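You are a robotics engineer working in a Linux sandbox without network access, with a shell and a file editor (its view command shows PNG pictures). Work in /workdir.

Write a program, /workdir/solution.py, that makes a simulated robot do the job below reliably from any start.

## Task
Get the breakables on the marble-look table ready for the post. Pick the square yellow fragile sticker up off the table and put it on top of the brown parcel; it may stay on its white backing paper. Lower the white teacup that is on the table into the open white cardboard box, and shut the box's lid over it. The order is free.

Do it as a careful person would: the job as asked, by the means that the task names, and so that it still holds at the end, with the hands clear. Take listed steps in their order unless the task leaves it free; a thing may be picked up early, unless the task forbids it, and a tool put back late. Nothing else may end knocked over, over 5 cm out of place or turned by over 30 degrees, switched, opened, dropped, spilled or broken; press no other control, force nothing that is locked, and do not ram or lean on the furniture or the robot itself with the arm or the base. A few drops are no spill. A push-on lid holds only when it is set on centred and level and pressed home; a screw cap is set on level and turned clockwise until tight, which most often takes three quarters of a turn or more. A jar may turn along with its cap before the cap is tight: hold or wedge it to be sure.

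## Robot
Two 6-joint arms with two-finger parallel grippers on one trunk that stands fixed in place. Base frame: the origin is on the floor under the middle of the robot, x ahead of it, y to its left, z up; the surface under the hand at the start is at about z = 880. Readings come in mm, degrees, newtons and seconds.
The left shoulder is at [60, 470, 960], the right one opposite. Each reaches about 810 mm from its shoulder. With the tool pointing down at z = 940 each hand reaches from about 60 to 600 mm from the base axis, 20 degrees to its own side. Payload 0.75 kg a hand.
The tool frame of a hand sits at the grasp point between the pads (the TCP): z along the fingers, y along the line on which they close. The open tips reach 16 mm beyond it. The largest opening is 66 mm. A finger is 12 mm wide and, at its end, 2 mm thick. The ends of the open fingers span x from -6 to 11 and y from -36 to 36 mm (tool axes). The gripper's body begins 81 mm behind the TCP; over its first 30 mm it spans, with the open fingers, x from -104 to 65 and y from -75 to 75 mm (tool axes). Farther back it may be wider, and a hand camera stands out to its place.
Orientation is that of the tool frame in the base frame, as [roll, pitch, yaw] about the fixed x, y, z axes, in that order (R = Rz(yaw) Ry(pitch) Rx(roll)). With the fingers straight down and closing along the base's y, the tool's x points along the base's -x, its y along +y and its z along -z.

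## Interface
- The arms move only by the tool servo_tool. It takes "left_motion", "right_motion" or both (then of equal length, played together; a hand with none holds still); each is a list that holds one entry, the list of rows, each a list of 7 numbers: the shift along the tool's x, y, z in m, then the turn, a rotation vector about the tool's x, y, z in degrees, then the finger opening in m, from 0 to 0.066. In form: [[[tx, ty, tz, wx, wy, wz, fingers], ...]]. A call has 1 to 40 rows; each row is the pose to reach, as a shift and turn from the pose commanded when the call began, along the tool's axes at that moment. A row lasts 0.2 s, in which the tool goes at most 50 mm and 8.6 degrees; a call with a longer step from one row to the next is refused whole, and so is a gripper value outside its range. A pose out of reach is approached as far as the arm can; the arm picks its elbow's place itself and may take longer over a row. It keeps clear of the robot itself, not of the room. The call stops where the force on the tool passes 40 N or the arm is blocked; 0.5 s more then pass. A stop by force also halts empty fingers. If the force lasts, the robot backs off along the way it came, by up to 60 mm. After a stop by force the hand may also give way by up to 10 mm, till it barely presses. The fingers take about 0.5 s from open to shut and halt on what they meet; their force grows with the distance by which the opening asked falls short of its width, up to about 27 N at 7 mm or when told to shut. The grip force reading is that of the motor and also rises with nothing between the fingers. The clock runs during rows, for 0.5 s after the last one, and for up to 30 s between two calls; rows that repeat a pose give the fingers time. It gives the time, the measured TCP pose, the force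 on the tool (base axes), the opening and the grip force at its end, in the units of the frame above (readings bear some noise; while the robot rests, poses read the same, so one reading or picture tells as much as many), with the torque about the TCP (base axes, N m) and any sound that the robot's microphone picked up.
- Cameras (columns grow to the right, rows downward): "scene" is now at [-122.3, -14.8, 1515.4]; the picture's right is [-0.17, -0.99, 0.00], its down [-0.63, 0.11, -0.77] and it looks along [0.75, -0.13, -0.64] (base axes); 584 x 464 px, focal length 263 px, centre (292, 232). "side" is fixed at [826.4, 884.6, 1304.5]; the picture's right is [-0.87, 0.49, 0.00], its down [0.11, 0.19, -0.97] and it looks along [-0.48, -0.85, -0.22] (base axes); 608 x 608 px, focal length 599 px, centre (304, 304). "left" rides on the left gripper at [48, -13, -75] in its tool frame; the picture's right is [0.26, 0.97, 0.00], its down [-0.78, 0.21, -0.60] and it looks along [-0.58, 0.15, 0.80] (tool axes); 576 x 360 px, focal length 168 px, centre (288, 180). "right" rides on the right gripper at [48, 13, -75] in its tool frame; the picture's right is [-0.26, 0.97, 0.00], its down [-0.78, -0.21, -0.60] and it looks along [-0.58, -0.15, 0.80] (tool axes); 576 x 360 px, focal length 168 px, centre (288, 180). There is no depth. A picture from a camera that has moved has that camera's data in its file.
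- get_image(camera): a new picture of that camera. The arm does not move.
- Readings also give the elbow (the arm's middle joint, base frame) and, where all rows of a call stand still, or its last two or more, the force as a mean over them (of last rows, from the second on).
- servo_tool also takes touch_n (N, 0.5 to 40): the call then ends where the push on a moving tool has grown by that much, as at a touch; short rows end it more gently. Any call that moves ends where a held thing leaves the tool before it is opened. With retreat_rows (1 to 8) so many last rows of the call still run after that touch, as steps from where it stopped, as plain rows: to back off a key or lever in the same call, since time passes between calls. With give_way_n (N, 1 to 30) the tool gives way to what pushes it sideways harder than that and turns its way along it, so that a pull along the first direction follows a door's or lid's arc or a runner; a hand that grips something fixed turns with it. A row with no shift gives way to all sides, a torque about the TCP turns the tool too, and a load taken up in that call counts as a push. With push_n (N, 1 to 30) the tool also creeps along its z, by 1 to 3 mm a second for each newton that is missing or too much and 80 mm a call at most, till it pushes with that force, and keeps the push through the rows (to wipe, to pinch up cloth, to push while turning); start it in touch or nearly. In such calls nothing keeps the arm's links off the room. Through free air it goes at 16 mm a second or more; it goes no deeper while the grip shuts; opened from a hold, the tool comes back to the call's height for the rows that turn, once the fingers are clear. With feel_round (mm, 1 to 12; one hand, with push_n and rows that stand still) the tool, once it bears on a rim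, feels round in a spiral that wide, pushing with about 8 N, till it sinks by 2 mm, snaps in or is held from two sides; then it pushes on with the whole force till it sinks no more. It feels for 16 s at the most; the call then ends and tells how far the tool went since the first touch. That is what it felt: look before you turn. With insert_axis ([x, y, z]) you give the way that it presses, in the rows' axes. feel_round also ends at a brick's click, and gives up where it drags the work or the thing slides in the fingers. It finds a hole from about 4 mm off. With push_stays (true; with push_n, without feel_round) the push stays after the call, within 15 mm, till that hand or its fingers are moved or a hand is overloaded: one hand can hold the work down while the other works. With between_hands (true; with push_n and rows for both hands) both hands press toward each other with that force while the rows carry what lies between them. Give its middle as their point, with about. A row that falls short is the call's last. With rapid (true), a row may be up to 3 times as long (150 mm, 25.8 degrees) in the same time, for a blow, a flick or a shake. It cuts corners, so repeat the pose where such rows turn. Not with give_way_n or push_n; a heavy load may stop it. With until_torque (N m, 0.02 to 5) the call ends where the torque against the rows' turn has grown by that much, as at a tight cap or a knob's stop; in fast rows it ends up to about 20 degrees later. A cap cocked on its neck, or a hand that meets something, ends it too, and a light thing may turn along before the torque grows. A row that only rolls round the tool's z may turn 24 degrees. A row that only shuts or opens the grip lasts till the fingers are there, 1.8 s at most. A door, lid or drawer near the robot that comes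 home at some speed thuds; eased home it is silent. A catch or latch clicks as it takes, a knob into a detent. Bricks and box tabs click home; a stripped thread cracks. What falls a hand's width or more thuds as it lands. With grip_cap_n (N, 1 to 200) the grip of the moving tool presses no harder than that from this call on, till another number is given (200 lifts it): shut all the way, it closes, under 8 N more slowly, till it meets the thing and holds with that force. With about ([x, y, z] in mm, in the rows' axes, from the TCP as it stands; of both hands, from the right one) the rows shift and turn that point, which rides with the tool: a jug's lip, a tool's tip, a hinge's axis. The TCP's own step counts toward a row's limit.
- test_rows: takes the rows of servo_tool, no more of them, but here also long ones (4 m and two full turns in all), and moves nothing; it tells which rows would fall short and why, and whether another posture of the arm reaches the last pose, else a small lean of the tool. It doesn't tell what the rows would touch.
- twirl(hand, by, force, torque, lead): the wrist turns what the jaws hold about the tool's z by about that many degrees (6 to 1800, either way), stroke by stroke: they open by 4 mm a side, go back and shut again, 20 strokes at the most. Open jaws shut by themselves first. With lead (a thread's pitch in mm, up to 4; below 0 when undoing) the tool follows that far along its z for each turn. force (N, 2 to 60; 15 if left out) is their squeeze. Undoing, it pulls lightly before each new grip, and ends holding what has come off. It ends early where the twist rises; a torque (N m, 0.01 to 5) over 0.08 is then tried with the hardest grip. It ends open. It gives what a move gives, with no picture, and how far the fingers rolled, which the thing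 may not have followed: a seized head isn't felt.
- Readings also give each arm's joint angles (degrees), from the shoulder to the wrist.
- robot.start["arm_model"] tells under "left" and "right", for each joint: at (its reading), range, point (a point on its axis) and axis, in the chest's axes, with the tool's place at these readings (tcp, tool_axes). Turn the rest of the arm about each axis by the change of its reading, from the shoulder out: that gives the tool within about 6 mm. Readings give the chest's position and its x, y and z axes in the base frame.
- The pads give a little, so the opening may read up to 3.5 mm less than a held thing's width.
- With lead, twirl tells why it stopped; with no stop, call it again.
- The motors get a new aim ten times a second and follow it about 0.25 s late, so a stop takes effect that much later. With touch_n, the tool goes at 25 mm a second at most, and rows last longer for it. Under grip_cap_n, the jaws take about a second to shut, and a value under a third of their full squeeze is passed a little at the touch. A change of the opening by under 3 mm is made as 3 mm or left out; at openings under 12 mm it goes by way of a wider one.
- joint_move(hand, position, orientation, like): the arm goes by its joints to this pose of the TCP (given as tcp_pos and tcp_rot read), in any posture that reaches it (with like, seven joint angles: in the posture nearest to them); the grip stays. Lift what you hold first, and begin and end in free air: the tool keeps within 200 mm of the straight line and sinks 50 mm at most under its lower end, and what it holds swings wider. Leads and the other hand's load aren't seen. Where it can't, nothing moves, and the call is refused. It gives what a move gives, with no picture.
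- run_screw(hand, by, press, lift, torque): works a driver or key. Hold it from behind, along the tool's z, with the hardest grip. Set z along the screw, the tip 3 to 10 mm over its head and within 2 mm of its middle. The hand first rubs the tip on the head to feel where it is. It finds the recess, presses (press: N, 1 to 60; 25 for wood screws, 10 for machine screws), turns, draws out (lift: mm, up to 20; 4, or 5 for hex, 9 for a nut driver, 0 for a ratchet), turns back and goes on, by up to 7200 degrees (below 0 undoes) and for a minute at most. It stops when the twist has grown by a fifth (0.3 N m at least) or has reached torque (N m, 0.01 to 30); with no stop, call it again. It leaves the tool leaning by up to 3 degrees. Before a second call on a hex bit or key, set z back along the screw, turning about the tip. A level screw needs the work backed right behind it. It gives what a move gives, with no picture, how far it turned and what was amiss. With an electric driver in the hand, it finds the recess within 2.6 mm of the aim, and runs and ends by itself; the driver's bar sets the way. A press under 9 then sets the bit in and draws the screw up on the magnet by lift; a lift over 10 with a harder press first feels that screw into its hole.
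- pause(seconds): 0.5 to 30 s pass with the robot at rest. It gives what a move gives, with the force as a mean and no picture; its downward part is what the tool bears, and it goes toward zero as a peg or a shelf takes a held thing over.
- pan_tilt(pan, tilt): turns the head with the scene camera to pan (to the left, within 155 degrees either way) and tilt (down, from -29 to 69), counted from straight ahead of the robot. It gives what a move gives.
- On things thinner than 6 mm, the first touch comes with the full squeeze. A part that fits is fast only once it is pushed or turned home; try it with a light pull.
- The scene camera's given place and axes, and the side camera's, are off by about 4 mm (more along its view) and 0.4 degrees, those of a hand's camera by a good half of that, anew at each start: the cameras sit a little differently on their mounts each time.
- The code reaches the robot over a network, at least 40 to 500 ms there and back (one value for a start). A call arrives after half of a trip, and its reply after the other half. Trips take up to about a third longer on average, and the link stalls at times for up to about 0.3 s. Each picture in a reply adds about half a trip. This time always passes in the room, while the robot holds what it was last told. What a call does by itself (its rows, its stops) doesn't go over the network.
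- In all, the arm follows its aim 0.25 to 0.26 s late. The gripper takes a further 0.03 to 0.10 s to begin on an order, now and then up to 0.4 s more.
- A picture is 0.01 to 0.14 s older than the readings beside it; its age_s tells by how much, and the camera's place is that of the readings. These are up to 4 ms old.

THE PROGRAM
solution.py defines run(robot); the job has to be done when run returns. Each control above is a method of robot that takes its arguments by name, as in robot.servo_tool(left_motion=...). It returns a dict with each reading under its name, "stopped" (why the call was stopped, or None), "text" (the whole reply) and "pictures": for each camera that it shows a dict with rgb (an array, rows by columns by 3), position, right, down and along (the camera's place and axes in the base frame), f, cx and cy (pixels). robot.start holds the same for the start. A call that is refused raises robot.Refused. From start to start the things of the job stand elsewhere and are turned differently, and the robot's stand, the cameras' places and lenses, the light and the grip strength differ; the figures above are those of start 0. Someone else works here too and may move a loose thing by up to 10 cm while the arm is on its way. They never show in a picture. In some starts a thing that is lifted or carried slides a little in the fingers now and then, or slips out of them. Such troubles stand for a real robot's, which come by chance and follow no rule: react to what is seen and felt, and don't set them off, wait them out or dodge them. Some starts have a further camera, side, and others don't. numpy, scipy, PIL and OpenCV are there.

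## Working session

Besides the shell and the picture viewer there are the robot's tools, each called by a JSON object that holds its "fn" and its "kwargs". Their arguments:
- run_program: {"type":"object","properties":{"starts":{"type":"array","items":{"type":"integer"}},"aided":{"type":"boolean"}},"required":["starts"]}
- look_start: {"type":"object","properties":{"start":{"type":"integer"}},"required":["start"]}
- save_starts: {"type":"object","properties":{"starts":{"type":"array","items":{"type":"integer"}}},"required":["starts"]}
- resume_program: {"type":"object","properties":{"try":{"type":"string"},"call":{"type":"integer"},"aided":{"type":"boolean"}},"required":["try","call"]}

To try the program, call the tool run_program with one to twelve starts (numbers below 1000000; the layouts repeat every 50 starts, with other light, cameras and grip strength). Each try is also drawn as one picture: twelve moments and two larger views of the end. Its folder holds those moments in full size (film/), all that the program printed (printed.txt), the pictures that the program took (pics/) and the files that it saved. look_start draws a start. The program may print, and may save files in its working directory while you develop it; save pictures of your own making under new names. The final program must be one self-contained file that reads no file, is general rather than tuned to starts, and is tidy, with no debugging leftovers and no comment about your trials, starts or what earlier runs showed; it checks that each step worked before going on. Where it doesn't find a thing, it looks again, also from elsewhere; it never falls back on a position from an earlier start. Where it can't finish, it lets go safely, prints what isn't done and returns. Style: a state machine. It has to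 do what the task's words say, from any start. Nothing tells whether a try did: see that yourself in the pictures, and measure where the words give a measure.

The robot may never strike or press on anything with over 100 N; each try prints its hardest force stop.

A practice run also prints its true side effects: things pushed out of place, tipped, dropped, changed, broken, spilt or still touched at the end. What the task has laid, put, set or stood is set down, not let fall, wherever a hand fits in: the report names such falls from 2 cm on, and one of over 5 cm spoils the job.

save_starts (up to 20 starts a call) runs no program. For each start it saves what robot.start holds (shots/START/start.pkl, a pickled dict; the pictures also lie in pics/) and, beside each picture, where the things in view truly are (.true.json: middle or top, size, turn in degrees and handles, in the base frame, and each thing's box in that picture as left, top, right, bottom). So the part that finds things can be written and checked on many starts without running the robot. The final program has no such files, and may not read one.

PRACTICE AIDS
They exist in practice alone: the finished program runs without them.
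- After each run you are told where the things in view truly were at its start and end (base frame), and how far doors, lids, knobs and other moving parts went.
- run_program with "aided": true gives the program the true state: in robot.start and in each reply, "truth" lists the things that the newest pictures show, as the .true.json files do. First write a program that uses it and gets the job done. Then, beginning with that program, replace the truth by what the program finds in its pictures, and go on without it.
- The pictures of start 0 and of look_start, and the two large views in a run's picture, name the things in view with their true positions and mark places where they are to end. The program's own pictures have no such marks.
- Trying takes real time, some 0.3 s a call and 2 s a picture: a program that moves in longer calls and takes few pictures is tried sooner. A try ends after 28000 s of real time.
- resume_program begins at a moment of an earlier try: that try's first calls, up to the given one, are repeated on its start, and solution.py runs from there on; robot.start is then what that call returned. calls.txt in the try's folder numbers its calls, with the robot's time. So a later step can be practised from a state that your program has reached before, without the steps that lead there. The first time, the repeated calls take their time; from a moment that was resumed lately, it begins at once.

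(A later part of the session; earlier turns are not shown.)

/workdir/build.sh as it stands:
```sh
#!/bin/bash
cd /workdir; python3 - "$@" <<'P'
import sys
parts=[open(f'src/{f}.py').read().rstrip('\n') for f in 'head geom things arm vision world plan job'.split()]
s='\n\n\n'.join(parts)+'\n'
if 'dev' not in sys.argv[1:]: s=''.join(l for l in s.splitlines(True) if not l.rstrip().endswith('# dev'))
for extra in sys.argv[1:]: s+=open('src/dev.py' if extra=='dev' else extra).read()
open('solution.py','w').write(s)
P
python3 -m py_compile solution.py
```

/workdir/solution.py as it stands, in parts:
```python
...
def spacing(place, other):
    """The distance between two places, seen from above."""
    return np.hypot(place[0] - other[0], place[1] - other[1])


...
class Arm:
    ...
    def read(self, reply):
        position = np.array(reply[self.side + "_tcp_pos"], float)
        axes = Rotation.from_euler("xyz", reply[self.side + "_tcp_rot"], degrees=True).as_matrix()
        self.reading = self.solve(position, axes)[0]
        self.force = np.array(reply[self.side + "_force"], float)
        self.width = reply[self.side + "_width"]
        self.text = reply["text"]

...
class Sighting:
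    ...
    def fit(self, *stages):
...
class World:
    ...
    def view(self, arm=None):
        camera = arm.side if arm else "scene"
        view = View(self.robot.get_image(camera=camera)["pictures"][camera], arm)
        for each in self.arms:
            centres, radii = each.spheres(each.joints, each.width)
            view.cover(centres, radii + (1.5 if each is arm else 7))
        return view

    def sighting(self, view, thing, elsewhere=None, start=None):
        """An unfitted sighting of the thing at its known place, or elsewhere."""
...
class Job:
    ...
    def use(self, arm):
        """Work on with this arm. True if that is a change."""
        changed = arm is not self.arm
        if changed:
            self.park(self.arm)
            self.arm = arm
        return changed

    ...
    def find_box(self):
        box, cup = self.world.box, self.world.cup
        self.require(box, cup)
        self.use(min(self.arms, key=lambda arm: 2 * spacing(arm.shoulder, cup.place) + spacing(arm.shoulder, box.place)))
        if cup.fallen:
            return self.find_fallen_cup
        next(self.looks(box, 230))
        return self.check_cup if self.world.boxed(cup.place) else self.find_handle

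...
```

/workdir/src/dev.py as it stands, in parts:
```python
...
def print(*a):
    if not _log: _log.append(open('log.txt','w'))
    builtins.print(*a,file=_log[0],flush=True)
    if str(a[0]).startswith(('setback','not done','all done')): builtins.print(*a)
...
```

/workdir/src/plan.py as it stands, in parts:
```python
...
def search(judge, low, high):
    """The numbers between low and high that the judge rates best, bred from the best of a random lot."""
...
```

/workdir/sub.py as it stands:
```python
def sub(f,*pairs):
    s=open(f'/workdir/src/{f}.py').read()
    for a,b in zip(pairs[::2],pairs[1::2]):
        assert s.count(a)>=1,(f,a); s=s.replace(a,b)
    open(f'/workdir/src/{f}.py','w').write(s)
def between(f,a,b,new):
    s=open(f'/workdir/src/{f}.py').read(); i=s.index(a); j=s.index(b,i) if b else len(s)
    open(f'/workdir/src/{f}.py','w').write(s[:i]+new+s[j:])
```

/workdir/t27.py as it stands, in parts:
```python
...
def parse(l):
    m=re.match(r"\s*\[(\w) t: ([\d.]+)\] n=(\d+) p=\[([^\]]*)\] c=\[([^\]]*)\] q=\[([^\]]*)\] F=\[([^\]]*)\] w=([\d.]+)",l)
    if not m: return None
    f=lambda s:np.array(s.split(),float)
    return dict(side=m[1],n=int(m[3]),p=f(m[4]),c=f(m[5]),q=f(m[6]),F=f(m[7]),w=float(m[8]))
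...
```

```bash
cd /workdir && python3 - <<'P'
from sub import *
sub('job','''        self.use(min(self.arms, key=lambda arm: 2 * spacing(arm.shoulder, cup.place) + spacing(arm.shoulder, box.place)))
''','''        self.use(min(self.arms, key=lambda arm: spacing(arm.shoulder, (2 * cup.place + box.place) / 3)))
''')
P
./build.sh && awk 'length>120' solution.py; grep -n -i -E "spy|# dev|truth|start [0-9]|run [0-9]|trial|open\(|pickle|import os" solution.py; python3 - <<'P'
import ast,re
s=open('/workdir/solution.py').read(); t=ast.parse(s)
names={n.name for n in ast.walk(t) if isinstance(n,(ast.FunctionDef,ast.ClassDef))}|{n.id for n in ast.walk(t) if isinstance(n,ast.Name) and isinstance(n.ctx,ast.Store)}|{n.attr for n in ast.walk(t) if isinstance(n,ast.Attribute) and isinstance(n.ctx,ast.Store)}
print('used once:',[n for n in names if len(re.findall(r'\b%s\b'%n,s))==1]); print(len(s.splitlines()),'lines')
P
```

```text
911:                trials = [self.sighting(view, thing, guess)]
913:                    trials.append(self.sighting(view, thing, start=guess))
914:                trials = [trial.fit((4, 2) if view.holder else (2,), (1,)) for trial in trials]
915:                sightings += [trial for trial in trials if thing.lost or not trial.moved or trial.share > 0.4]
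used once: []
1783 lines
```

{"fn": "run_program", "kwargs": {"starts": [634,635,636,637,638,639,650,651,653,658,667,674], "aided": true}}

```text
start 634: the program ran to its end; ended at 224 s after 124 calls; force stops 0; side effects: none; picture: runs/044_start634/film.png
truly, at the start (base frame, mm): fragile sticker middle [500.0, 20.0, 883.0], its own corners [[548.0, 71.0, 884.0], [450.0, 66.0, 895.0], [452.0, -31.0, 884.0], [551.0, -27.0, 893.0]], 100% lying open; small parcel middle [297.0, 38.0, 927.0], turned 64.0 degrees; teacup middle [347.0, -431.0, 911.0], turned 122.0 degrees; white mailer box top [617.0, -389.0, 882.0], turned 2.0 degrees; white mailer box lid middle [614.0, -306.0, 1033.0], turned to 105.0 degrees (shut 0.0, open 115.0); mailer box middle [617.0, -389.0, 917.0], turned 2.0 degrees
truly, at the end (base frame, mm): fragile sticker middle [301.0, 29.0, 977.0], its own corners [[368.0, 49.0, 979.0], [280.0, 90.0, 992.0], [233.0, 9.0, 979.0], [320.0, -37.0, 987.0]], 100% lying open; small parcel middle [298.0, 34.0, 927.0], turned 64.0 degrees; teacup middle [618.0, -382.0, 914.0], turned 146.0 degrees; white mailer box lid middle [623.0, -401.0, 953.0], turned to -0.0 degrees (shut 0.0, open 115.0)
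truly, parts that move: white mailer box lid turns from 0 (shut) to 115 (open) degrees: 105 at the start, -0 to 105.1 on the way, -0 at the end
state: survey
state: choose
state: find_box
state: find_handle
state: take_cup
state: carry_cup
state: lower_cup
state: check_cup
state: push_lid
state: check_lid
state: survey
state: choose
state: find_parcel
state: find_sticker
state: slide_sticker
state: find_sticker
state: take_sticker
state: carry_sticker
state: lay_sticker
state: check_sticker
state: choose
all done

start 635: the program ran to its end; ended at 317 s after 132 calls; force stops 0; side effects: none; picture: runs/044_start635/film.png
truly, at the start (base frame, mm): fragile sticker middle [500.0, 20.0, 883.0], its own corners [[548.0, 71.0, 884.0], [450.0, 66.0, 895.0], [452.0, -31.0, 884.0], [551.0, -27.0, 893.0]], 100% lying open; small parcel middle [292.0, -76.0, 927.0], turned 150.0 degrees; teacup middle [370.0, -437.0, 911.0], turned -138.0 degrees; white mailer box top [551.0, -264.0, 882.0], turned -21.0 degrees; white mailer box lid middle [581.0, -187.0, 1033.0], turned to 105.0 degrees (shut 0.0, open 115.0); mailer box middle [551.0, -264.0, 917.0], turned -21.0 degrees
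truly, at the end (base frame, mm): fragile sticker middle [291.0, -83.0, 977.0], its own corners [[361.0, -82.0, 982.0], [287.0, -17.0, 990.0], [221.0, -84.0, 979.0], [293.0, -152.0, 985.0]], 100% lying open; small parcel middle [292.0, -76.0, 927.0], turned 150.0 degrees; teacup middle [551.0, -260.0, 914.0], turned 19.0 degrees; white mailer box lid middle [546.0, -276.0, 953.0], turned to -0.0 degrees (shut 0.0, open 115.0)
truly, parts that move: white mailer box lid turns from 0 (shut) to 115 (open) degrees: 105 at the start, -0 to 105.1 on the way, -0 at the end
state: survey
state: choose
state: find_box
state: find_handle
state: take_cup
state: find_handle
state: take_cup
state: carry_cup
state: lower_cup
state: check_cup
state: push_lid
state: check_lid
state: push_lid
state: check_lid
state: survey
state: choose
state: find_parcel
state: find_sticker
state: take_sticker
state: carry_sticker
state: lay_sticker
state: check_sticker
state: choose
all done

start 636: the program ran to its end; ended at 237 s after 125 calls; force stops 0; side effects: none; picture: runs/044_start636/film.png
truly, at the start (base frame, mm): fragile sticker middle [500.0, -30.0, 883.0], its own corners [[548.0, 21.0, 884.0], [450.0, 16.0, 895.0], [452.0, -81.0, 884.0], [551.0, -77.0, 893.0]], 100% lying open; small parcel middle [325.0, 136.0, 927.0], turned 34.0 degrees; teacup middle [301.0, -404.0, 911.0], turned -126.0 degrees; white mailer box top [512.0, -370.0, 882.0], turned -135.0 degrees; white mailer box lid middle [571.0, -429.0, 1033.0], turned to 105.0 degrees (shut 0.0, open 115.0); mailer box middle [512.0, -370.0, 917.0], turned -135.0 degrees
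truly, at the end (base frame, mm): fragile sticker middle [322.0, 130.0, 977.0], its own corners [[392.0, 118.0, 980.0], [331.0, 195.0, 991.0], [253.0, 141.0, 979.0], [311.0, 62.0, 986.0]], 100% lying open; small parcel middle [325.0, 136.0, 927.0], turned 33.0 degrees; teacup middle [521.0, -368.0, 914.0], turned -95.0 degrees; white mailer box top [516.0, -369.0, 882.0], turned -135.0 degrees; white mailer box lid middle [507.0, -359.0, 953.0], turned to -0.0 degrees (shut 0.0, open 115.0); mailer box middle [516.0, -369.0, 917.0], turned -135.0 degrees; white backing paper middle [322.0, 130.0, 977.0], its own corners [[394.0, 118.0, 981.0], [331.0, 198.0, 992.0], [250.0, 142.0, 979.0], [311.0, 59.0, 987.0]], 100% lying open
truly, parts that move: white mailer box lid turns from 0 (shut) to 115 (open) degrees: 105 at the start, -0 to 105.1 on the way, -0 at the end
state: survey
state: choose
state: find_box
state: find_handle
state: take_cup
state: carry_cup
state: lower_cup
state: check_cup
state: push_lid
state: check_lid
state: survey
state: choose
state: find_parcel
state: find_sticker
state: slide_sticker
state: find_sticker
state: take_sticker
state: carry_sticker
state: lay_sticker
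state: check_sticker
state: choose
all done

start 637: the program ran to its end; ended at 247 s after 114 calls; force stops 0; side effects: none; picture: runs/044_start637/film.png
truly, at the start (base frame, mm): fragile sticker middle [500.0, -30.0, 883.0], its own corners [[548.0, 21.0, 884.0], [450.0, 16.0, 895.0], [452.0, -81.0, 884.0], [551.0, -77.0, 893.0]], 100% lying open; small parcel middle [289.0, -94.0, 927.0], turned 10.0 degrees; teacup middle [281.0, -375.0, 911.0], turned 167.0 degrees; white mailer box top [508.0, -251.0, 882.0], turned -112.0 degrees; white mailer box lid middle [585.0, -282.0, 1033.0], turned to 105.0 degrees (shut 0.0, open 115.0); mailer box middle [508.0, -251.0, 917.0], turned -112.0 degrees; white backing paper middle [500.0, -30.0, 883.0], its own corners [[550.0, 23.0, 885.0], [448.0, 18.0, 895.0], [450.0, -84.0, 885.0], [553.0, -79.0, 894.0]], 100% lying open
truly, at the end (base frame, mm): fragile sticker middle [291.0, -99.0, 977.0], its own corners [[353.0, -131.0, 982.0], [318.0, -40.0, 993.0], [228.0, -68.0, 979.0], [260.0, -162.0, 985.0]], 100% lying open; small parcel middle [289.0, -95.0, 927.0], turned 10.0 degrees; teacup middle [516.0, -249.0, 914.0], turned -74.0 degrees; white mailer box lid middle [495.0, -246.0, 953.0], turned to -0.0 degrees (shut 0.0, open 115.0); mailer box middle [508.0, -251.0, 917.0], turned -112.0 degrees; white backing paper middle [291.0, -99.0, 977.0], its own corners [[356.0, -132.0, 982.0], [318.0, -38.0, 995.0], [225.0, -67.0, 980.0], [259.0, -164.0, 986.0]], 100% lying open
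truly, parts that move: white mailer box lid turns from 0 (shut) to 115 (open) degrees: 105 at the start, -0 to 105 on the way, -0 at the end
state: survey
state: choose
state: find_box
state: find_handle
state: take_cup
state: carry_cup
state: lower_cup
state: check_cup
state: push_lid
state: check_lid
state: survey
state: choose
state: find_parcel
state: find_sticker
state: take_sticker
state: carry_sticker
state: lay_sticker
state: check_sticker
state: choose
all done

start 638: the program ran to its end; ended at 273 s after 136 calls; force stops 0; side effects: none; picture: runs/044_start638/film.png
truly, at the start (base frame, mm): fragile sticker middle [500.0, 120.0, 883.0], its own corners [[548.0, 171.0, 884.0], [450.0, 166.0, 895.0], [452.0, 69.0, 884.0], [551.0, 73.0, 893.0]], 100% lying open; small parcel middle [288.0, 170.0, 927.0], turned -177.0 degrees; teacup middle [274.0, -122.0, 911.0], turned 43.0 degrees; white mailer box top [597.0, -186.0, 882.0], turned -47.0 degrees; white mailer box lid middle [657.0, -129.0, 1033.0], turned to 105.0 degrees (shut 0.0, open 115.0); mailer box middle [597.0, -186.0, 917.0], turned -47.0 degrees
truly, at the end (base frame, mm): fragile sticker middle [301.0, 179.0, 984.0], its own corners [[343.0, 235.0, 983.0], [252.0, 212.0, 1014.0], [260.0, 123.0, 991.0], [356.0, 138.0, 975.0]], 99% lying open; small parcel middle [289.0, 169.0, 927.0], turned -177.0 degrees; teacup middle [604.0, -185.0, 914.0], turned 91.0 degrees; white mailer box lid middle [587.0, -196.0, 953.0], turned to -0.0 degrees (shut 0.0, open 115.0); white backing paper middle [301.0, 179.0, 984.0], its own corners [[345.0, 237.0, 984.0], [250.0, 213.0, 1016.0], [258.0, 120.0, 991.0], [359.0, 136.0, 975.0]], 98% lying open
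truly, parts that move: white mailer box lid turns from 0 (shut) to 115 (open) degrees: 105 at the start, -0 to 105 on the way, -0 at the end
state: survey
state: choose
state: find_box
state: find_handle
state: take_cup
state: carry_cup
state: lower_cup
state: check_cup
state: push_lid
state: check_lid
state: push_lid
state: check_lid
state: push_lid
state: check_lid
state: push_lid
state: check_lid
state: survey
state: choose
state: find_parcel
state: find_sticker
state: take_sticker
state: carry_sticker
state: lay_sticker
state: check_sticker
state: choose
all done

start 639: the program ran to its end; ended at 225 s after 114 calls; force stops 0; side effects: none; picture: runs/044_start639/film.png
truly, at the start (base frame, mm): fragile sticker middle [550.0, 70.0, 883.0], its own corners [[598.0, 121.0, 884.0], [500.0, 116.0, 895.0], [502.0, 19.0, 884.0], [601.0, 23.0, 893.0]], 100% lying open; small parcel middle [337.0, 55.0, 927.0], turned 61.0 degrees; teacup middle [323.0, -370.0, 911.0], turned -71.0 degrees; white mailer box lid middle [477.0, -319.0, 1033.0], turned to 105.0 degrees (shut 0.0, open 115.0); mailer box middle [559.0, -305.0, 917.0], turned 100.0 degrees
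truly, at the end (base frame, mm): fragile sticker middle [331.0, 54.0, 977.0], its own corners [[399.0, 70.0, 980.0], [313.0, 118.0, 991.0], [263.0, 37.0, 979.0], [348.0, -13.0, 987.0]], 100% lying open; small parcel middle [337.0, 55.0, 927.0], turned 61.0 degrees; teacup middle [562.0, -308.0, 914.0], turned 145.0 degrees; white mailer box lid middle [573.0, -303.0, 953.0], turned to -0.0 degrees (shut 0.0, open 115.0); mailer box middle [559.0, -305.0, 917.0], turned 100.0 degrees
truly, parts that move: white mailer box lid turns from 0 (shut) to 115 (open) degrees: 105 at the start, -0 to 105 on the way, -0 at the end
state: survey
state: choose
state: find_box
state: find_handle
state: take_cup
state: carry_cup
state: lower_cup
state: check_cup
state: push_lid
state: check_lid
state: survey
state: choose
state: find_parcel
state: find_sticker
state: take_sticker
state: carry_sticker
state: lay_sticker
state: check_sticker
state: choose
all done

start 650: the program ran to its end; ended at 278 s after 126 calls; force stops 0; side effects: none; picture: runs/044_start650/film.png
truly, at the start (base frame, mm): fragile sticker middle [550.0, 20.0, 883.0], its own corners [[598.0, 71.0, 884.0], [500.0, 66.0, 895.0], [502.0, -32.0, 884.0], [601.0, -27.0, 893.0]], 100% lying open; small parcel middle [368.0, 88.0, 927.0], turned -82.0 degrees; teacup middle [304.0, -414.0, 911.0], turned -144.0 degrees; white mailer box top [602.0, -355.0, 882.0], turned 171.0 degrees; white mailer box lid middle [589.0, -437.0, 1033.0], turned to 105.0 degrees (shut 0.0, open 115.0); mailer box middle [602.0, -355.0, 917.0], turned 171.0 degrees
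truly, at the end (base frame, mm): fragile sticker middle [373.0, 94.0, 978.0], its own corners [[429.0, 52.0, 978.0], [409.0, 143.0, 1000.0], [317.0, 137.0, 978.0], [332.0, 39.0, 987.0]], 100% lying open; small parcel middle [369.0, 89.0, 927.0], turned -82.0 degrees; teacup middle [605.0, -353.0, 914.0], turned -149.0 degrees; white mailer box lid middle [606.0, -340.0, 953.0], turned to -0.0 degrees (shut 0.0, open 115.0)
truly, parts that move: white mailer box lid turns from 0 (shut) to 115 (open) degrees: 105 at the start, 0 to 105 on the way, -0 at the end
state: survey
state: choose
state: find_box
state: find_handle
state: take_cup
state: carry_cup
state: lower_cup
state: check_cup
state: push_lid
state: check_lid
state: survey
state: choose
state: find_parcel
state: find_sticker
state: find_sticker
state: slide_sticker
state: find_sticker
state: take_sticker
state: carry_sticker
state: lay_sticker
state: check_sticker
state: choose
all done

start 651: the program ran to its end; ended at 221 s after 121 calls; force stops 0; side effects: none; picture: runs/044_start651/film.png
truly, at the start (base frame, mm): fragile sticker middle [500.0, 20.0, 883.0], its own corners [[548.0, 71.0, 884.0], [450.0, 66.0, 895.0], [452.0, -31.0, 884.0], [551.0, -27.0, 893.0]], 100% lying open; small parcel middle [367.0, 208.0, 927.0], turned 2.0 degrees; teacup middle [310.0, -310.0, 911.0], turned 109.0 degrees; white mailer box top [340.0, -107.0, 882.0], turned 136.0 degrees; white mailer box lid middle [283.0, -167.0, 1033.0], turned to 105.0 degrees (shut 0.0, open 115.0); mailer box middle [340.0, -107.0, 917.0], turned 136.0 degrees; white backing paper middle [500.0, 20.0, 883.0], its own corners [[550.0, 73.0, 885.0], [448.0, 68.0, 895.0], [450.0, -34.0, 885.0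], [553.0, -29.0, 894.0]], 100% lying open; roll of warning tape middle [628.0, 440.0, 904.0], turned -90.0 degrees
truly, at the end (base frame, mm): fragile sticker middle [377.0, 190.0, 977.0], its own corners [[428.0, 239.0, 980.0], [330.0, 236.0, 990.0], [327.0, 141.0, 979.0], [426.0, 140.0, 986.0]], 100% lying open; small parcel middle [369.0, 206.0, 927.0], turned 2.0 degrees; teacup middle [337.0, -113.0, 914.0], turned -16.0 degrees; white mailer box lid middle [351.0, -96.0, 953.0], turned to -0.0 degrees (shut 0.0, open 115.0); white backing paper middle [377.0, 190.0, 977.0], its own corners [[430.0, 240.0, 981.0], [328.0, 238.0, 992.0], [325.0, 139.0, 979.0], [427.0, 138.0, 987.0]], 100% lying open
truly, parts that move: white mailer box lid turns from 0 (shut) to 115 (open) degrees: 105 at the start, -0 to 105 on the way, -0 at the end
state: survey
state: choose
state: find_box
state: find_handle
state: take_cup
state: carry_cup
state: lower_cup
state: check_cup
state: push_lid
state: check_lid
state: survey
state: choose
state: find_parcel
state: find_sticker
state: slide_sticker
state: find_sticker
state: take_sticker
state: carry_sticker
state: lay_sticker
state: check_sticker
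state: choose
all done

start 653: the program ran to its end; ended at 237 s after 134 calls; force stops 0; side effects: none; picture: runs/044_start653/film.png
truly, at the start (base frame, mm): fragile sticker middle [550.0, 170.0, 883.0], its own corners [[598.0, 221.0, 884.0], [500.0, 216.0, 895.0], [502.0, 118.0, 884.0], [601.0, 123.0, 893.0]], 100% lying open; small parcel middle [390.0, 202.0, 927.0], turned 96.0 degrees; teacup middle [339.0, -209.0, 911.0], turned 74.0 degrees; white mailer box top [517.0, -284.0, 882.0], turned -70.0 degrees; white mailer box lid middle [595.0, -255.0, 1033.0], turned to 105.0 degrees (shut 0.0, open 115.0); mailer box middle [517.0, -284.0, 917.0], turned -70.0 degrees
truly, at the end (base frame, mm): fragile sticker middle [391.0, 199.0, 978.0], its own corners [[455.0, 169.0, 980.0], [417.0, 256.0, 1000.0], [328.0, 229.0, 978.0], [362.0, 136.0, 984.0]], 100% lying open; small parcel middle [391.0, 202.0, 927.0], turned 96.0 degrees; teacup middle [508.0, -273.0, 914.0], turned 153.0 degrees; white mailer box lid middle [505.0, -289.0, 953.0], turned to -0.0 degrees (shut 0.0, open 115.0); white backing paper middle [391.0, 199.0, 978.0], its own corners [[458.0, 167.0, 980.0], [417.0, 258.0, 1002.0], [325.0, 230.0, 978.0], [361.0, 134.0, 985.0]], 100% lying open; mailer box middle [518.0, -284.0, 917.0], turned -70.0 degrees
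truly, parts that move: white mailer box lid turns from 0 (shut) to 115 (open) degrees: 105 at the start, -0 to 105 on the way, -0 at the end
state: survey
state: choose
state: find_box
state: find_handle
state: take_cup
state: carry_cup
state: lower_cup
state: check_cup
state: push_lid
state: check_lid
state: push_lid
state: check_lid
state: survey
state: choose
state: find_parcel
state: find_sticker
state: slide_sticker
state: find_sticker
state: take_sticker
state: carry_sticker
state: lay_sticker
state: check_sticker
state: choose
all done

start 658: the program ran to its end; ended at 206 s after 105 calls; force stops 0; side effects: none; picture: runs/044_start658/film.png
truly, at the start (base frame, mm): fragile sticker middle [500.0, 20.0, 883.0], its own corners [[548.0, 71.0, 884.0], [450.0, 66.0, 895.0], [452.0, -31.0, 884.0], [551.0, -27.0, 893.0]], 100% lying open; small parcel middle [295.0, 150.0, 927.0], turned 179.0 degrees; teacup middle [362.0, -330.0, 911.0], turned -162.0 degrees; white mailer box top [547.0, -227.0, 882.0], turned 135.0 degrees; white mailer box lid middle [488.0, -286.0, 1033.0], turned to 105.0 degrees (shut 0.0, open 115.0); mailer box middle [547.0, -227.0, 917.0], turned 135.0 degrees
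truly, at the end (base frame, mm): fragile sticker middle [298.0, 149.0, 977.0], its own corners [[345.0, 200.0, 983.0], [247.0, 188.0, 993.0], [250.0, 97.0, 980.0], [349.0, 102.0, 984.0]], 100% lying open; small parcel middle [297.0, 147.0, 927.0], turned 180.0 degrees; teacup middle [553.0, -234.0, 914.0], turned -2.0 degrees; white mailer box lid middle [556.0, -218.0, 953.0], turned to -0.0 degrees (shut 0.0, open 115.0); white backing paper middle [298.0, 149.0, 977.0], its own corners [[346.0, 202.0, 984.0], [246.0, 189.0, 995.0], [249.0, 95.0, 980.0], [351.0, 101.0, 985.0]], 100% lying open
truly, parts that move: white mailer box lid turns from 0 (shut) to 115 (open) degrees: 105 at the start, -0 to 105 on the way, -0 at the end
state: survey
state: choose
state: find_box
state: find_handle
state: take_cup
state: carry_cup
state: lower_cup
state: check_cup
state: push_lid
state: check_lid
state: survey
state: choose
state: find_parcel
state: find_sticker
state: take_sticker
state: carry_sticker
state: lay_sticker
state: check_sticker
state: choose
all done

start 667: the program ran to its end; ended at 267 s after 114 calls; force stops 0; side effects: none; picture: runs/044_start667/film.png
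truly, at the start (base frame, mm): fragile sticker middle [550.0, 70.0, 883.0], its own corners [[598.0, 121.0, 884.0], [500.0, 116.0, 895.0], [502.0, 19.0, 884.0], [601.0, 23.0, 893.0]], 100% lying open; small parcel middle [329.0, 28.0, 927.0], turned -144.0 degrees; teacup middle [350.0, -337.0, 911.0], turned 152.0 degrees; white mailer box top [594.0, -332.0, 882.0], turned -11.0 degrees; white mailer box lid middle [609.0, -250.0, 1033.0], turned to 105.0 degrees (shut 0.0, open 115.0); mailer box middle [594.0, -332.0, 917.0], turned -11.0 degrees
truly, at the end (base frame, mm): fragile sticker middle [322.0, 26.0, 977.0], its own corners [[391.0, 12.0, 980.0], [333.0, 91.0, 991.0], [253.0, 39.0, 979.0], [309.0, -42.0, 986.0]], 100% lying open; small parcel middle [329.0, 28.0, 927.0], turned -144.0 degrees; teacup middle [590.0, -322.0, 914.0], turned 139.0 degrees; white mailer box lid middle [591.0, -346.0, 953.0], turned to -0.0 degrees (shut 0.0, open 115.0)
truly, parts that move: white mailer box lid turns from 0 (shut) to 115 (open) degrees: 105 at the start, -0 to 105 on the way, -0 at the end
state: survey
state: choose
state: find_box
state: find_handle
state: take_cup
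state: find_handle
state: take_cup
state: carry_cup
state: lower_cup
state: check_cup
state: push_lid
state: check_lid
state: survey
state: choose
state: find_parcel
state: find_sticker
state: take_sticker
state: carry_sticker
state: lay_sticker
state: check_sticker
state: choose
all done

start 674: the program ran to its end; ended at 229 s after 125 calls; force stops 0; side effects: none; picture: runs/044_start674/film.png
truly, at the start (base frame, mm): fragile sticker middle [500.0, 220.0, 883.0], its own corners [[548.0, 271.0, 884.0], [450.0, 266.0, 895.0], [452.0, 169.0, 884.0], [551.0, 173.0, 893.0]], 100% lying open; small parcel middle [324.0, 371.0, 927.0], turned 18.0 degrees; teacup middle [346.0, -175.0, 911.0], turned 87.0 degrees; white mailer box lid middle [366.0, 36.0, 1033.0], turned to 105.0 degrees (shut 0.0, open 115.0); mailer box middle [449.0, 39.0, 917.0], turned 92.0 degrees; white backing paper middle [500.0, 220.0, 883.0], its own corners [[550.0, 273.0, 885.0], [448.0, 268.0, 895.0], [450.0, 167.0, 885.0], [553.0, 171.0, 894.0]], 100% lying open
truly, at the end (base frame, mm): fragile sticker middle [333.0, 369.0, 977.0], its own corners [[368.0, 430.0, 979.0], [278.0, 399.0, 995.0], [298.0, 308.0, 979.0], [393.0, 335.0, 987.0]], 100% lying open; small parcel middle [327.0, 369.0, 927.0], turned 18.0 degrees; teacup middle [442.0, 59.0, 914.0], turned 125.0 degrees; white mailer box lid middle [463.0, 40.0, 953.0], turned to -0.0 degrees (shut 0.0, open 115.0); white backing paper middle [333.0, 369.0, 977.0], its own corners [[369.0, 432.0, 979.0], [277.0, 399.0, 997.0], [296.0, 305.0, 979.0], [395.0, 333.0, 989.0]], 100% lying open
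truly, parts that move: white mailer box lid turns from 0 (shut) to 115 (open) degrees: 105 at the start, -0 to 105 on the way, -0 at the end
state: survey
state: choose
state: find_box
state: find_handle
state: take_cup
state: carry_cup
state: lower_cup
state: check_cup
state: push_lid
state: check_lid
state: survey
state: choose
state: find_parcel
state: find_sticker
state: slide_sticker
state: find_sticker
state: take_sticker
state: carry_sticker
state: lay_sticker
state: check_sticker
state: choose
all done
```

```bash
cd /workdir; cp solution.py final_v3.py; cat t35.py; ls runs/044_start638
```

```text
import glob,re,sys,numpy as np
def rot(a): a=np.radians(a); return np.array([[np.cos(a),-np.sin(a)],[np.sin(a),np.cos(a)]])
rows=[]
for f in sorted(glob.glob('runs/0[23]*_*/log.txt')):
    if int(f[5:8])<int(sys.argv[1]): continue
    L=open(f).read().split('\n')
    i=max([k for k,l in enumerate(L) if l.startswith('laying')],default=None)
    if i is None: continue
    m=list(map(int,re.findall(r'array\((-?\d+)\)',L[i])))
    pl=np.array(re.search(r'\[(.*?)\]',L[i]).group(1).split(),float)
    S=P=None; sc=None
    for l in L[i:]:
        if l.startswith('state: check_sticker'): S=P=None; chk=True; sc=0
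        g=re.match(r'\s+sight (left|right|scene) (sticker|parcel)\*? \[(.*?)\] score (\S+).*?err (\[.*?\])',l)
        if g and sc is not None:
            p=np.array(g.group(3).split(),float)-np.array(g.group(5)[1:-1].split(),float)
            if g.group(2)=='sticker' and S is None: S=p; sc=float(g.group(4))
            if g.group(2)=='parcel' and P is None: P=p
        if S is not None and P is not None: break
    if S is None or P is None: continue
    az=pl[2]+m[0]
    off=rot(-az)@(S-P)[:2]; dy=(S[2]-pl[2]+45)%90-45
    cs=np.array([rot(-P[2])@((S-P)[:2]+rot(S[2]+90*k)@[69,0]) for k in range(4)])
    over=(abs(cs)-[59,85]).max()
    print(f[5:-8].ljust(13),'skew %3d roll %3d tilt %d bank %3d'%tuple(m[1:]),'plan-mis %3.0f'%((pl[2]-P[2])%90-45),'off %4.0f %4.0f dyaw %3.0f'%(*off,dy),'over %3.0f'%over,'score',sc)
calls.txt
film
film.png
pics
printed.txt
solution.py
```

```bash
cd /workdir && cat > t39.py <<'P'
import glob,re,sys,numpy as np
def rot(a): a=np.radians(a); return np.array([[np.cos(a),-np.sin(a)],[np.sin(a),np.cos(a)]])
R=[]
for f in sorted(glob.glob('runs/0*_*/log.txt')):
    if int(f[5:8])<int(sys.argv[1]): continue
    L=open(f).read().split('\n')
    i=max([k for k,l in enumerate(L) if l.startswith('laying')],default=None)
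    if i is None: continue
    m=list(map(int,re.findall(r'array\((-?\d+)\)',L[i])))
    pl=np.array(re.search(r'\[(.*?)\]',L[i]).group(1).split(),float)
    S=P=None; sc=None; perr=None; hang=None
    for l in L[i:]:
        if l.startswith('state: check_sticker'): S=P=None; sc=0
        g=re.match(r'\s+sight (left|right|scene) (sticker|parcel)\*? \[(.*?)\] score (\S+).*?err (\[.*?\])',l)
        if g and sc is not None:
            p=np.array(g.group(3).split(),float)-np.array(g.group(5)[1:-1].split(),float)
            if g.group(2)=='sticker' and S is None: S=p; sc=float(g.group(4))
            if g.group(2)=='parcel' and P is None: P=p
        if S is not None and P is not None: break
    if S is None or P is None: continue
    az=pl[2]+m[0]; dy=(S[2]-pl[2]+45)%90-45
    cs=np.array([rot(-P[2])@((S-P)[:2]+rot(az+dy+90*k)@[69,0]) for k in range(4)])  # pinched, side, far, side
    sg=np.sign(cs[2]-cs[0]); cs=cs*sg; off=cs.mean(0); over=(abs(cs)-[59,85]).max(1)
    A,B=(1,3) if cs[1,0]>cs[3,0] else (3,1)
    tw=np.degrees(np.arctan2(*(cs[2]-cs[0])[::-1]))-45
    R.append([*off,tw,over[2],over[A],over[B],over[0]])
    if len(sys.argv)>2: print(f[5:-8].ljust(13),'skew %3d tilt %d bank %3d'%(m[1],m[3],m[4]),'off %4.0f %4.0f tw %3.0f | far %3.0f sideA %3.0f sideB %3.0f pinch %3.0f'%tuple(R[-1]),sc)
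R=np.array(R); print(len(R),'mean',R.mean(0).round(1),'sd',R.std(0).round(1))
P
python3 t39.py 37 v
```

```text
037_start108  skew -30 tilt 45 bank   0 off    7   -0 tw  -1 | far  -3 sideA  -4 sideB -18 pinch -17 0.94
037_start135  skew -30 tilt 45 bank  24 off   -2    5 tw   8 | far -19 sideA  -6 sideB  -2 pinch -16 0.88
037_start137  skew  15 tilt 45 bank  24 off   -2   -3 tw   1 | far -14 sideA -11 sideB  -6 pinch  -9 0.89
037_start16   skew -15 tilt 45 bank  12 off   -3    2 tw   1 | far -15 sideA -12 sideB  -6 pinch  -8 0.94
037_start22   skew -30 tilt 45 bank  12 off    4    1 tw   5 | far -11 sideA  -2 sideB -10 pinch -19 0.89
037_start312  skew  30 tilt 45 bank   0 off    2   -3 tw  10 | far -18 sideA  -0 sideB  -4 pinch -22 0.91
037_start320  skew  15 tilt 45 bank -24 off    1   -1 tw  19 | far -24 sideA   4 sideB   3 pinch -22 0.77
037_start322  skew -30 tilt 45 bank  12 off   -0    3 tw  -4 | far  -7 sideA -14 sideB -13 pinch  -7 0.92
037_start335  skew -30 tilt 45 bank  24 off   -3   13 tw   2 | far -15 sideA -11 sideB  -6 pinch -10 0.9
037_start35   skew -30 tilt 45 bank  24 off   -2    2 tw   1 | far -13 sideA -11 sideB  -7 pinch  -9 0.86
037_start417  skew -15 tilt 45 bank   0 off   11    5 tw   5 | far  -4 sideA   5 sideB -17 pinch -26 0.91
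037_start431  skew -30 tilt 45 bank  12 off    5   10 tw  -6 | far  -0 sideA -10 sideB -21 pinch -11 0.92
038_start500  skew   0 tilt 45 bank   0 off   -4   -2 tw  -2 | far -12 sideA -15 sideB  -8 pinch  -5 0.93
038_start501  skew   0 tilt 45 bank   0 off   -5   -6 tw   3 | far -18 sideA -13 sideB  -2 pinch  -8 0.91
038_start502  skew  30 tilt 45 bank   0 off    3   -4 tw   1 | far  -8 sideA  -7 sideB -12 pinch -14 0.93
038_start503  skew   0 tilt 45 bank   0 off    5    3 tw -22 | far   9 sideA -24 sideB -19 pinch  -0 0.9
038_start505  skew   0 tilt 45 bank   0 off   -3   -4 tw  -0 | far -13 sideA -13 sideB  -8 pinch  -7 0.94
038_start507  skew  30 tilt 35 bank   0 off    5    2 tw   3 | far  -8 sideA  -3 sideB -12 pinch -18 0.93
038_start508  skew -30 tilt 45 bank   0 off    9   -5 tw  -7 | far   4 sideA  -8 sideB -26 pinch -14 0.91
038_start510  skew -15 tilt 45 bank   0 off    4    4 tw   4 | far -10 sideA  -3 sideB -10 pinch -18 0.94
038_start513  skew   0 tilt 45 bank   0 off    4    3 tw   4 | far -10 sideA  -2 sideB -11 pinch -18 0.93
038_start517  skew -15 tilt 45 bank   0 off    8   -1 tw   1 | far  -3 sideA  -2 sideB -18 pinch -19 0.91
038_start518  skew -15 tilt 45 bank   0 off    9   12 tw   5 | far  -6 sideA   3 sideB -15 pinch -23 0.87
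038_start519  skew -30 tilt 45 bank   0 off   -1    2 tw   5 | far -16 sideA  -7 sideB  -5 pinch -14 0.92
042_start507  skew  30 tilt 35 bank   0 off    2    4 tw   7 | far -15 sideA  -3 sideB  -6 pinch -19 0.88
042_start602  skew  30 tilt 45 bank   0 off    5   -1 tw   2 | far  -7 sideA  -3 sideB -14 pinch -17 0.94
042_start604  skew   0 tilt 45 bank   0 off   -4   -4 tw   1 | far -15 sideA -13 sideB  -6 pinch  -7 0.91
042_start605  skew   0 tilt 45 bank   0 off   -8   -5 tw   1 | far -19 sideA -17 sideB  -2 pinch  -4 0.92
042_start606  skew   0 tilt 45 bank  24 off  -10    5 tw  33 | far -13 sideA  -1 sideB  19 pinch -22 0.9
042_start609  skew   0 tilt 45 bank   0 off   -5   -5 tw   2 | far -17 sideA -13 sideB  -4 pinch  -7 0.88
042_start611  skew   0 tilt 45 bank   0 off   -4    1 tw  -1 | far -13 sideA -15 sideB  -7 pinch  -5 0.88
042_start612  skew  30 tilt 45 bank   0 off    7    7 tw  17 | far -17 sideA   9 sideB  -5 pinch -31 0.94
042_start614  skew  30 tilt 45 bank   0 off    3    8 tw   3 | far -10 sideA  -4 sideB -11 pinch -16 0.92
042_start615  skew   0 tilt 45 bank   0 off  -16   -0 tw   2 | far -27 sideA -24 sideB   7 pinch   4 0.85
042_start616  skew -15 tilt 45 bank  12 off    5   -2 tw  -1 | far  -4 sideA  -7 sideB -16 pinch -14 0.91
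042_start620  skew -30 tilt 45 bank  24 off    4    5 tw -36 | far  13 sideA -22 sideB -12 pinch   6 0.84
043_start621  skew -15 tilt 45 bank   0 off    2    4 tw  -8 | far  -2 sideA -16 sideB -19 pinch  -6 0.91
043_start622  skew -30 tilt 45 bank  12 off   10   -1 tw  -4 | far   3 sideA  -4 sideB -24 pinch -17 0.9
043_start623  skew  30 tilt 45 bank   0 off    1    6 tw   8 | far -16 sideA  -2 sideB  -5 pinch -19 0.89
043_start625  skew -15 tilt 45 bank   0 off    1    0 tw  -0 | far  -9 sideA  -9 sideB -12 pinch -11 0.95
043_start626  skew -30 tilt 45 bank   0 off    5    6 tw   2 | far  -7 sideA  -4 sideB -14 pinch -17 0.91
043_start627  skew -15 tilt 35 bank   0 off    2    5 tw  -6 | far  -3 sideA -14 sideB -18 pinch  -7 0.85
043_start628  skew -15 tilt 45 bank   0 off    9   14 tw  -8 | far   5 sideA  -8 sideB -16 pinch -13 0.88
043_start629  skew -15 tilt 45 bank   0 off    3   -1 tw  -3 | far  -4 sideA -10 sideB -16 pinch -11 0.89
043_start630  skew -15 tilt 45 bank   0 off    2    2 tw   3 | far -10 sideA  -6 sideB -10 pinch -15 0.95
043_start631  skew -30 tilt 45 bank  12 off    5   -2 tw -15 | far   6 sideA -19 sideB -27 pinch  -5 0.87
043_start632  skew -30 tilt 45 bank   0 off    7    1 tw  10 | far -12 sideA   5 sideB -10 pinch -27 0.89
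043_start633  skew   0 tilt 45 bank   0 off   -4   -7 tw   1 | far -15 sideA -14 sideB  -5 pinch  -6 0.91
48 mean [  1.6   1.7   1.   -9.2  -7.9 -10.2 -12.9] sd [5.4 4.9 9.8 8.4 7.4 8.1 7.6]
```

```bash
cd /workdir && python3 - <<'P'
from sub import *
sub('world','''                trials = [self.sighting(view, thing, guess)]
''','''                fits = [self.sighting(view, thing, guess)]
''','trials.append(self','fits.append(self',
'trials = [trial.fit((4, 2) if view.holder else (2,), (1,)) for trial in trials]','fits = [each.fit((4, 2) if view.holder else (2,), (1,)) for each in fits]',
'[trial for trial in trials if thing.lost or not trial.moved or trial.share > 0.4]','[each for each in fits if thing.lost or not each.moved or each.share > 0.4]')
P
./build.sh && awk 'length>120' solution.py; grep -c -i -E "spy|# dev|truth|trial|open\(|pickle" solution.py; cp solution.py final_v4.py
```

```text
0
```

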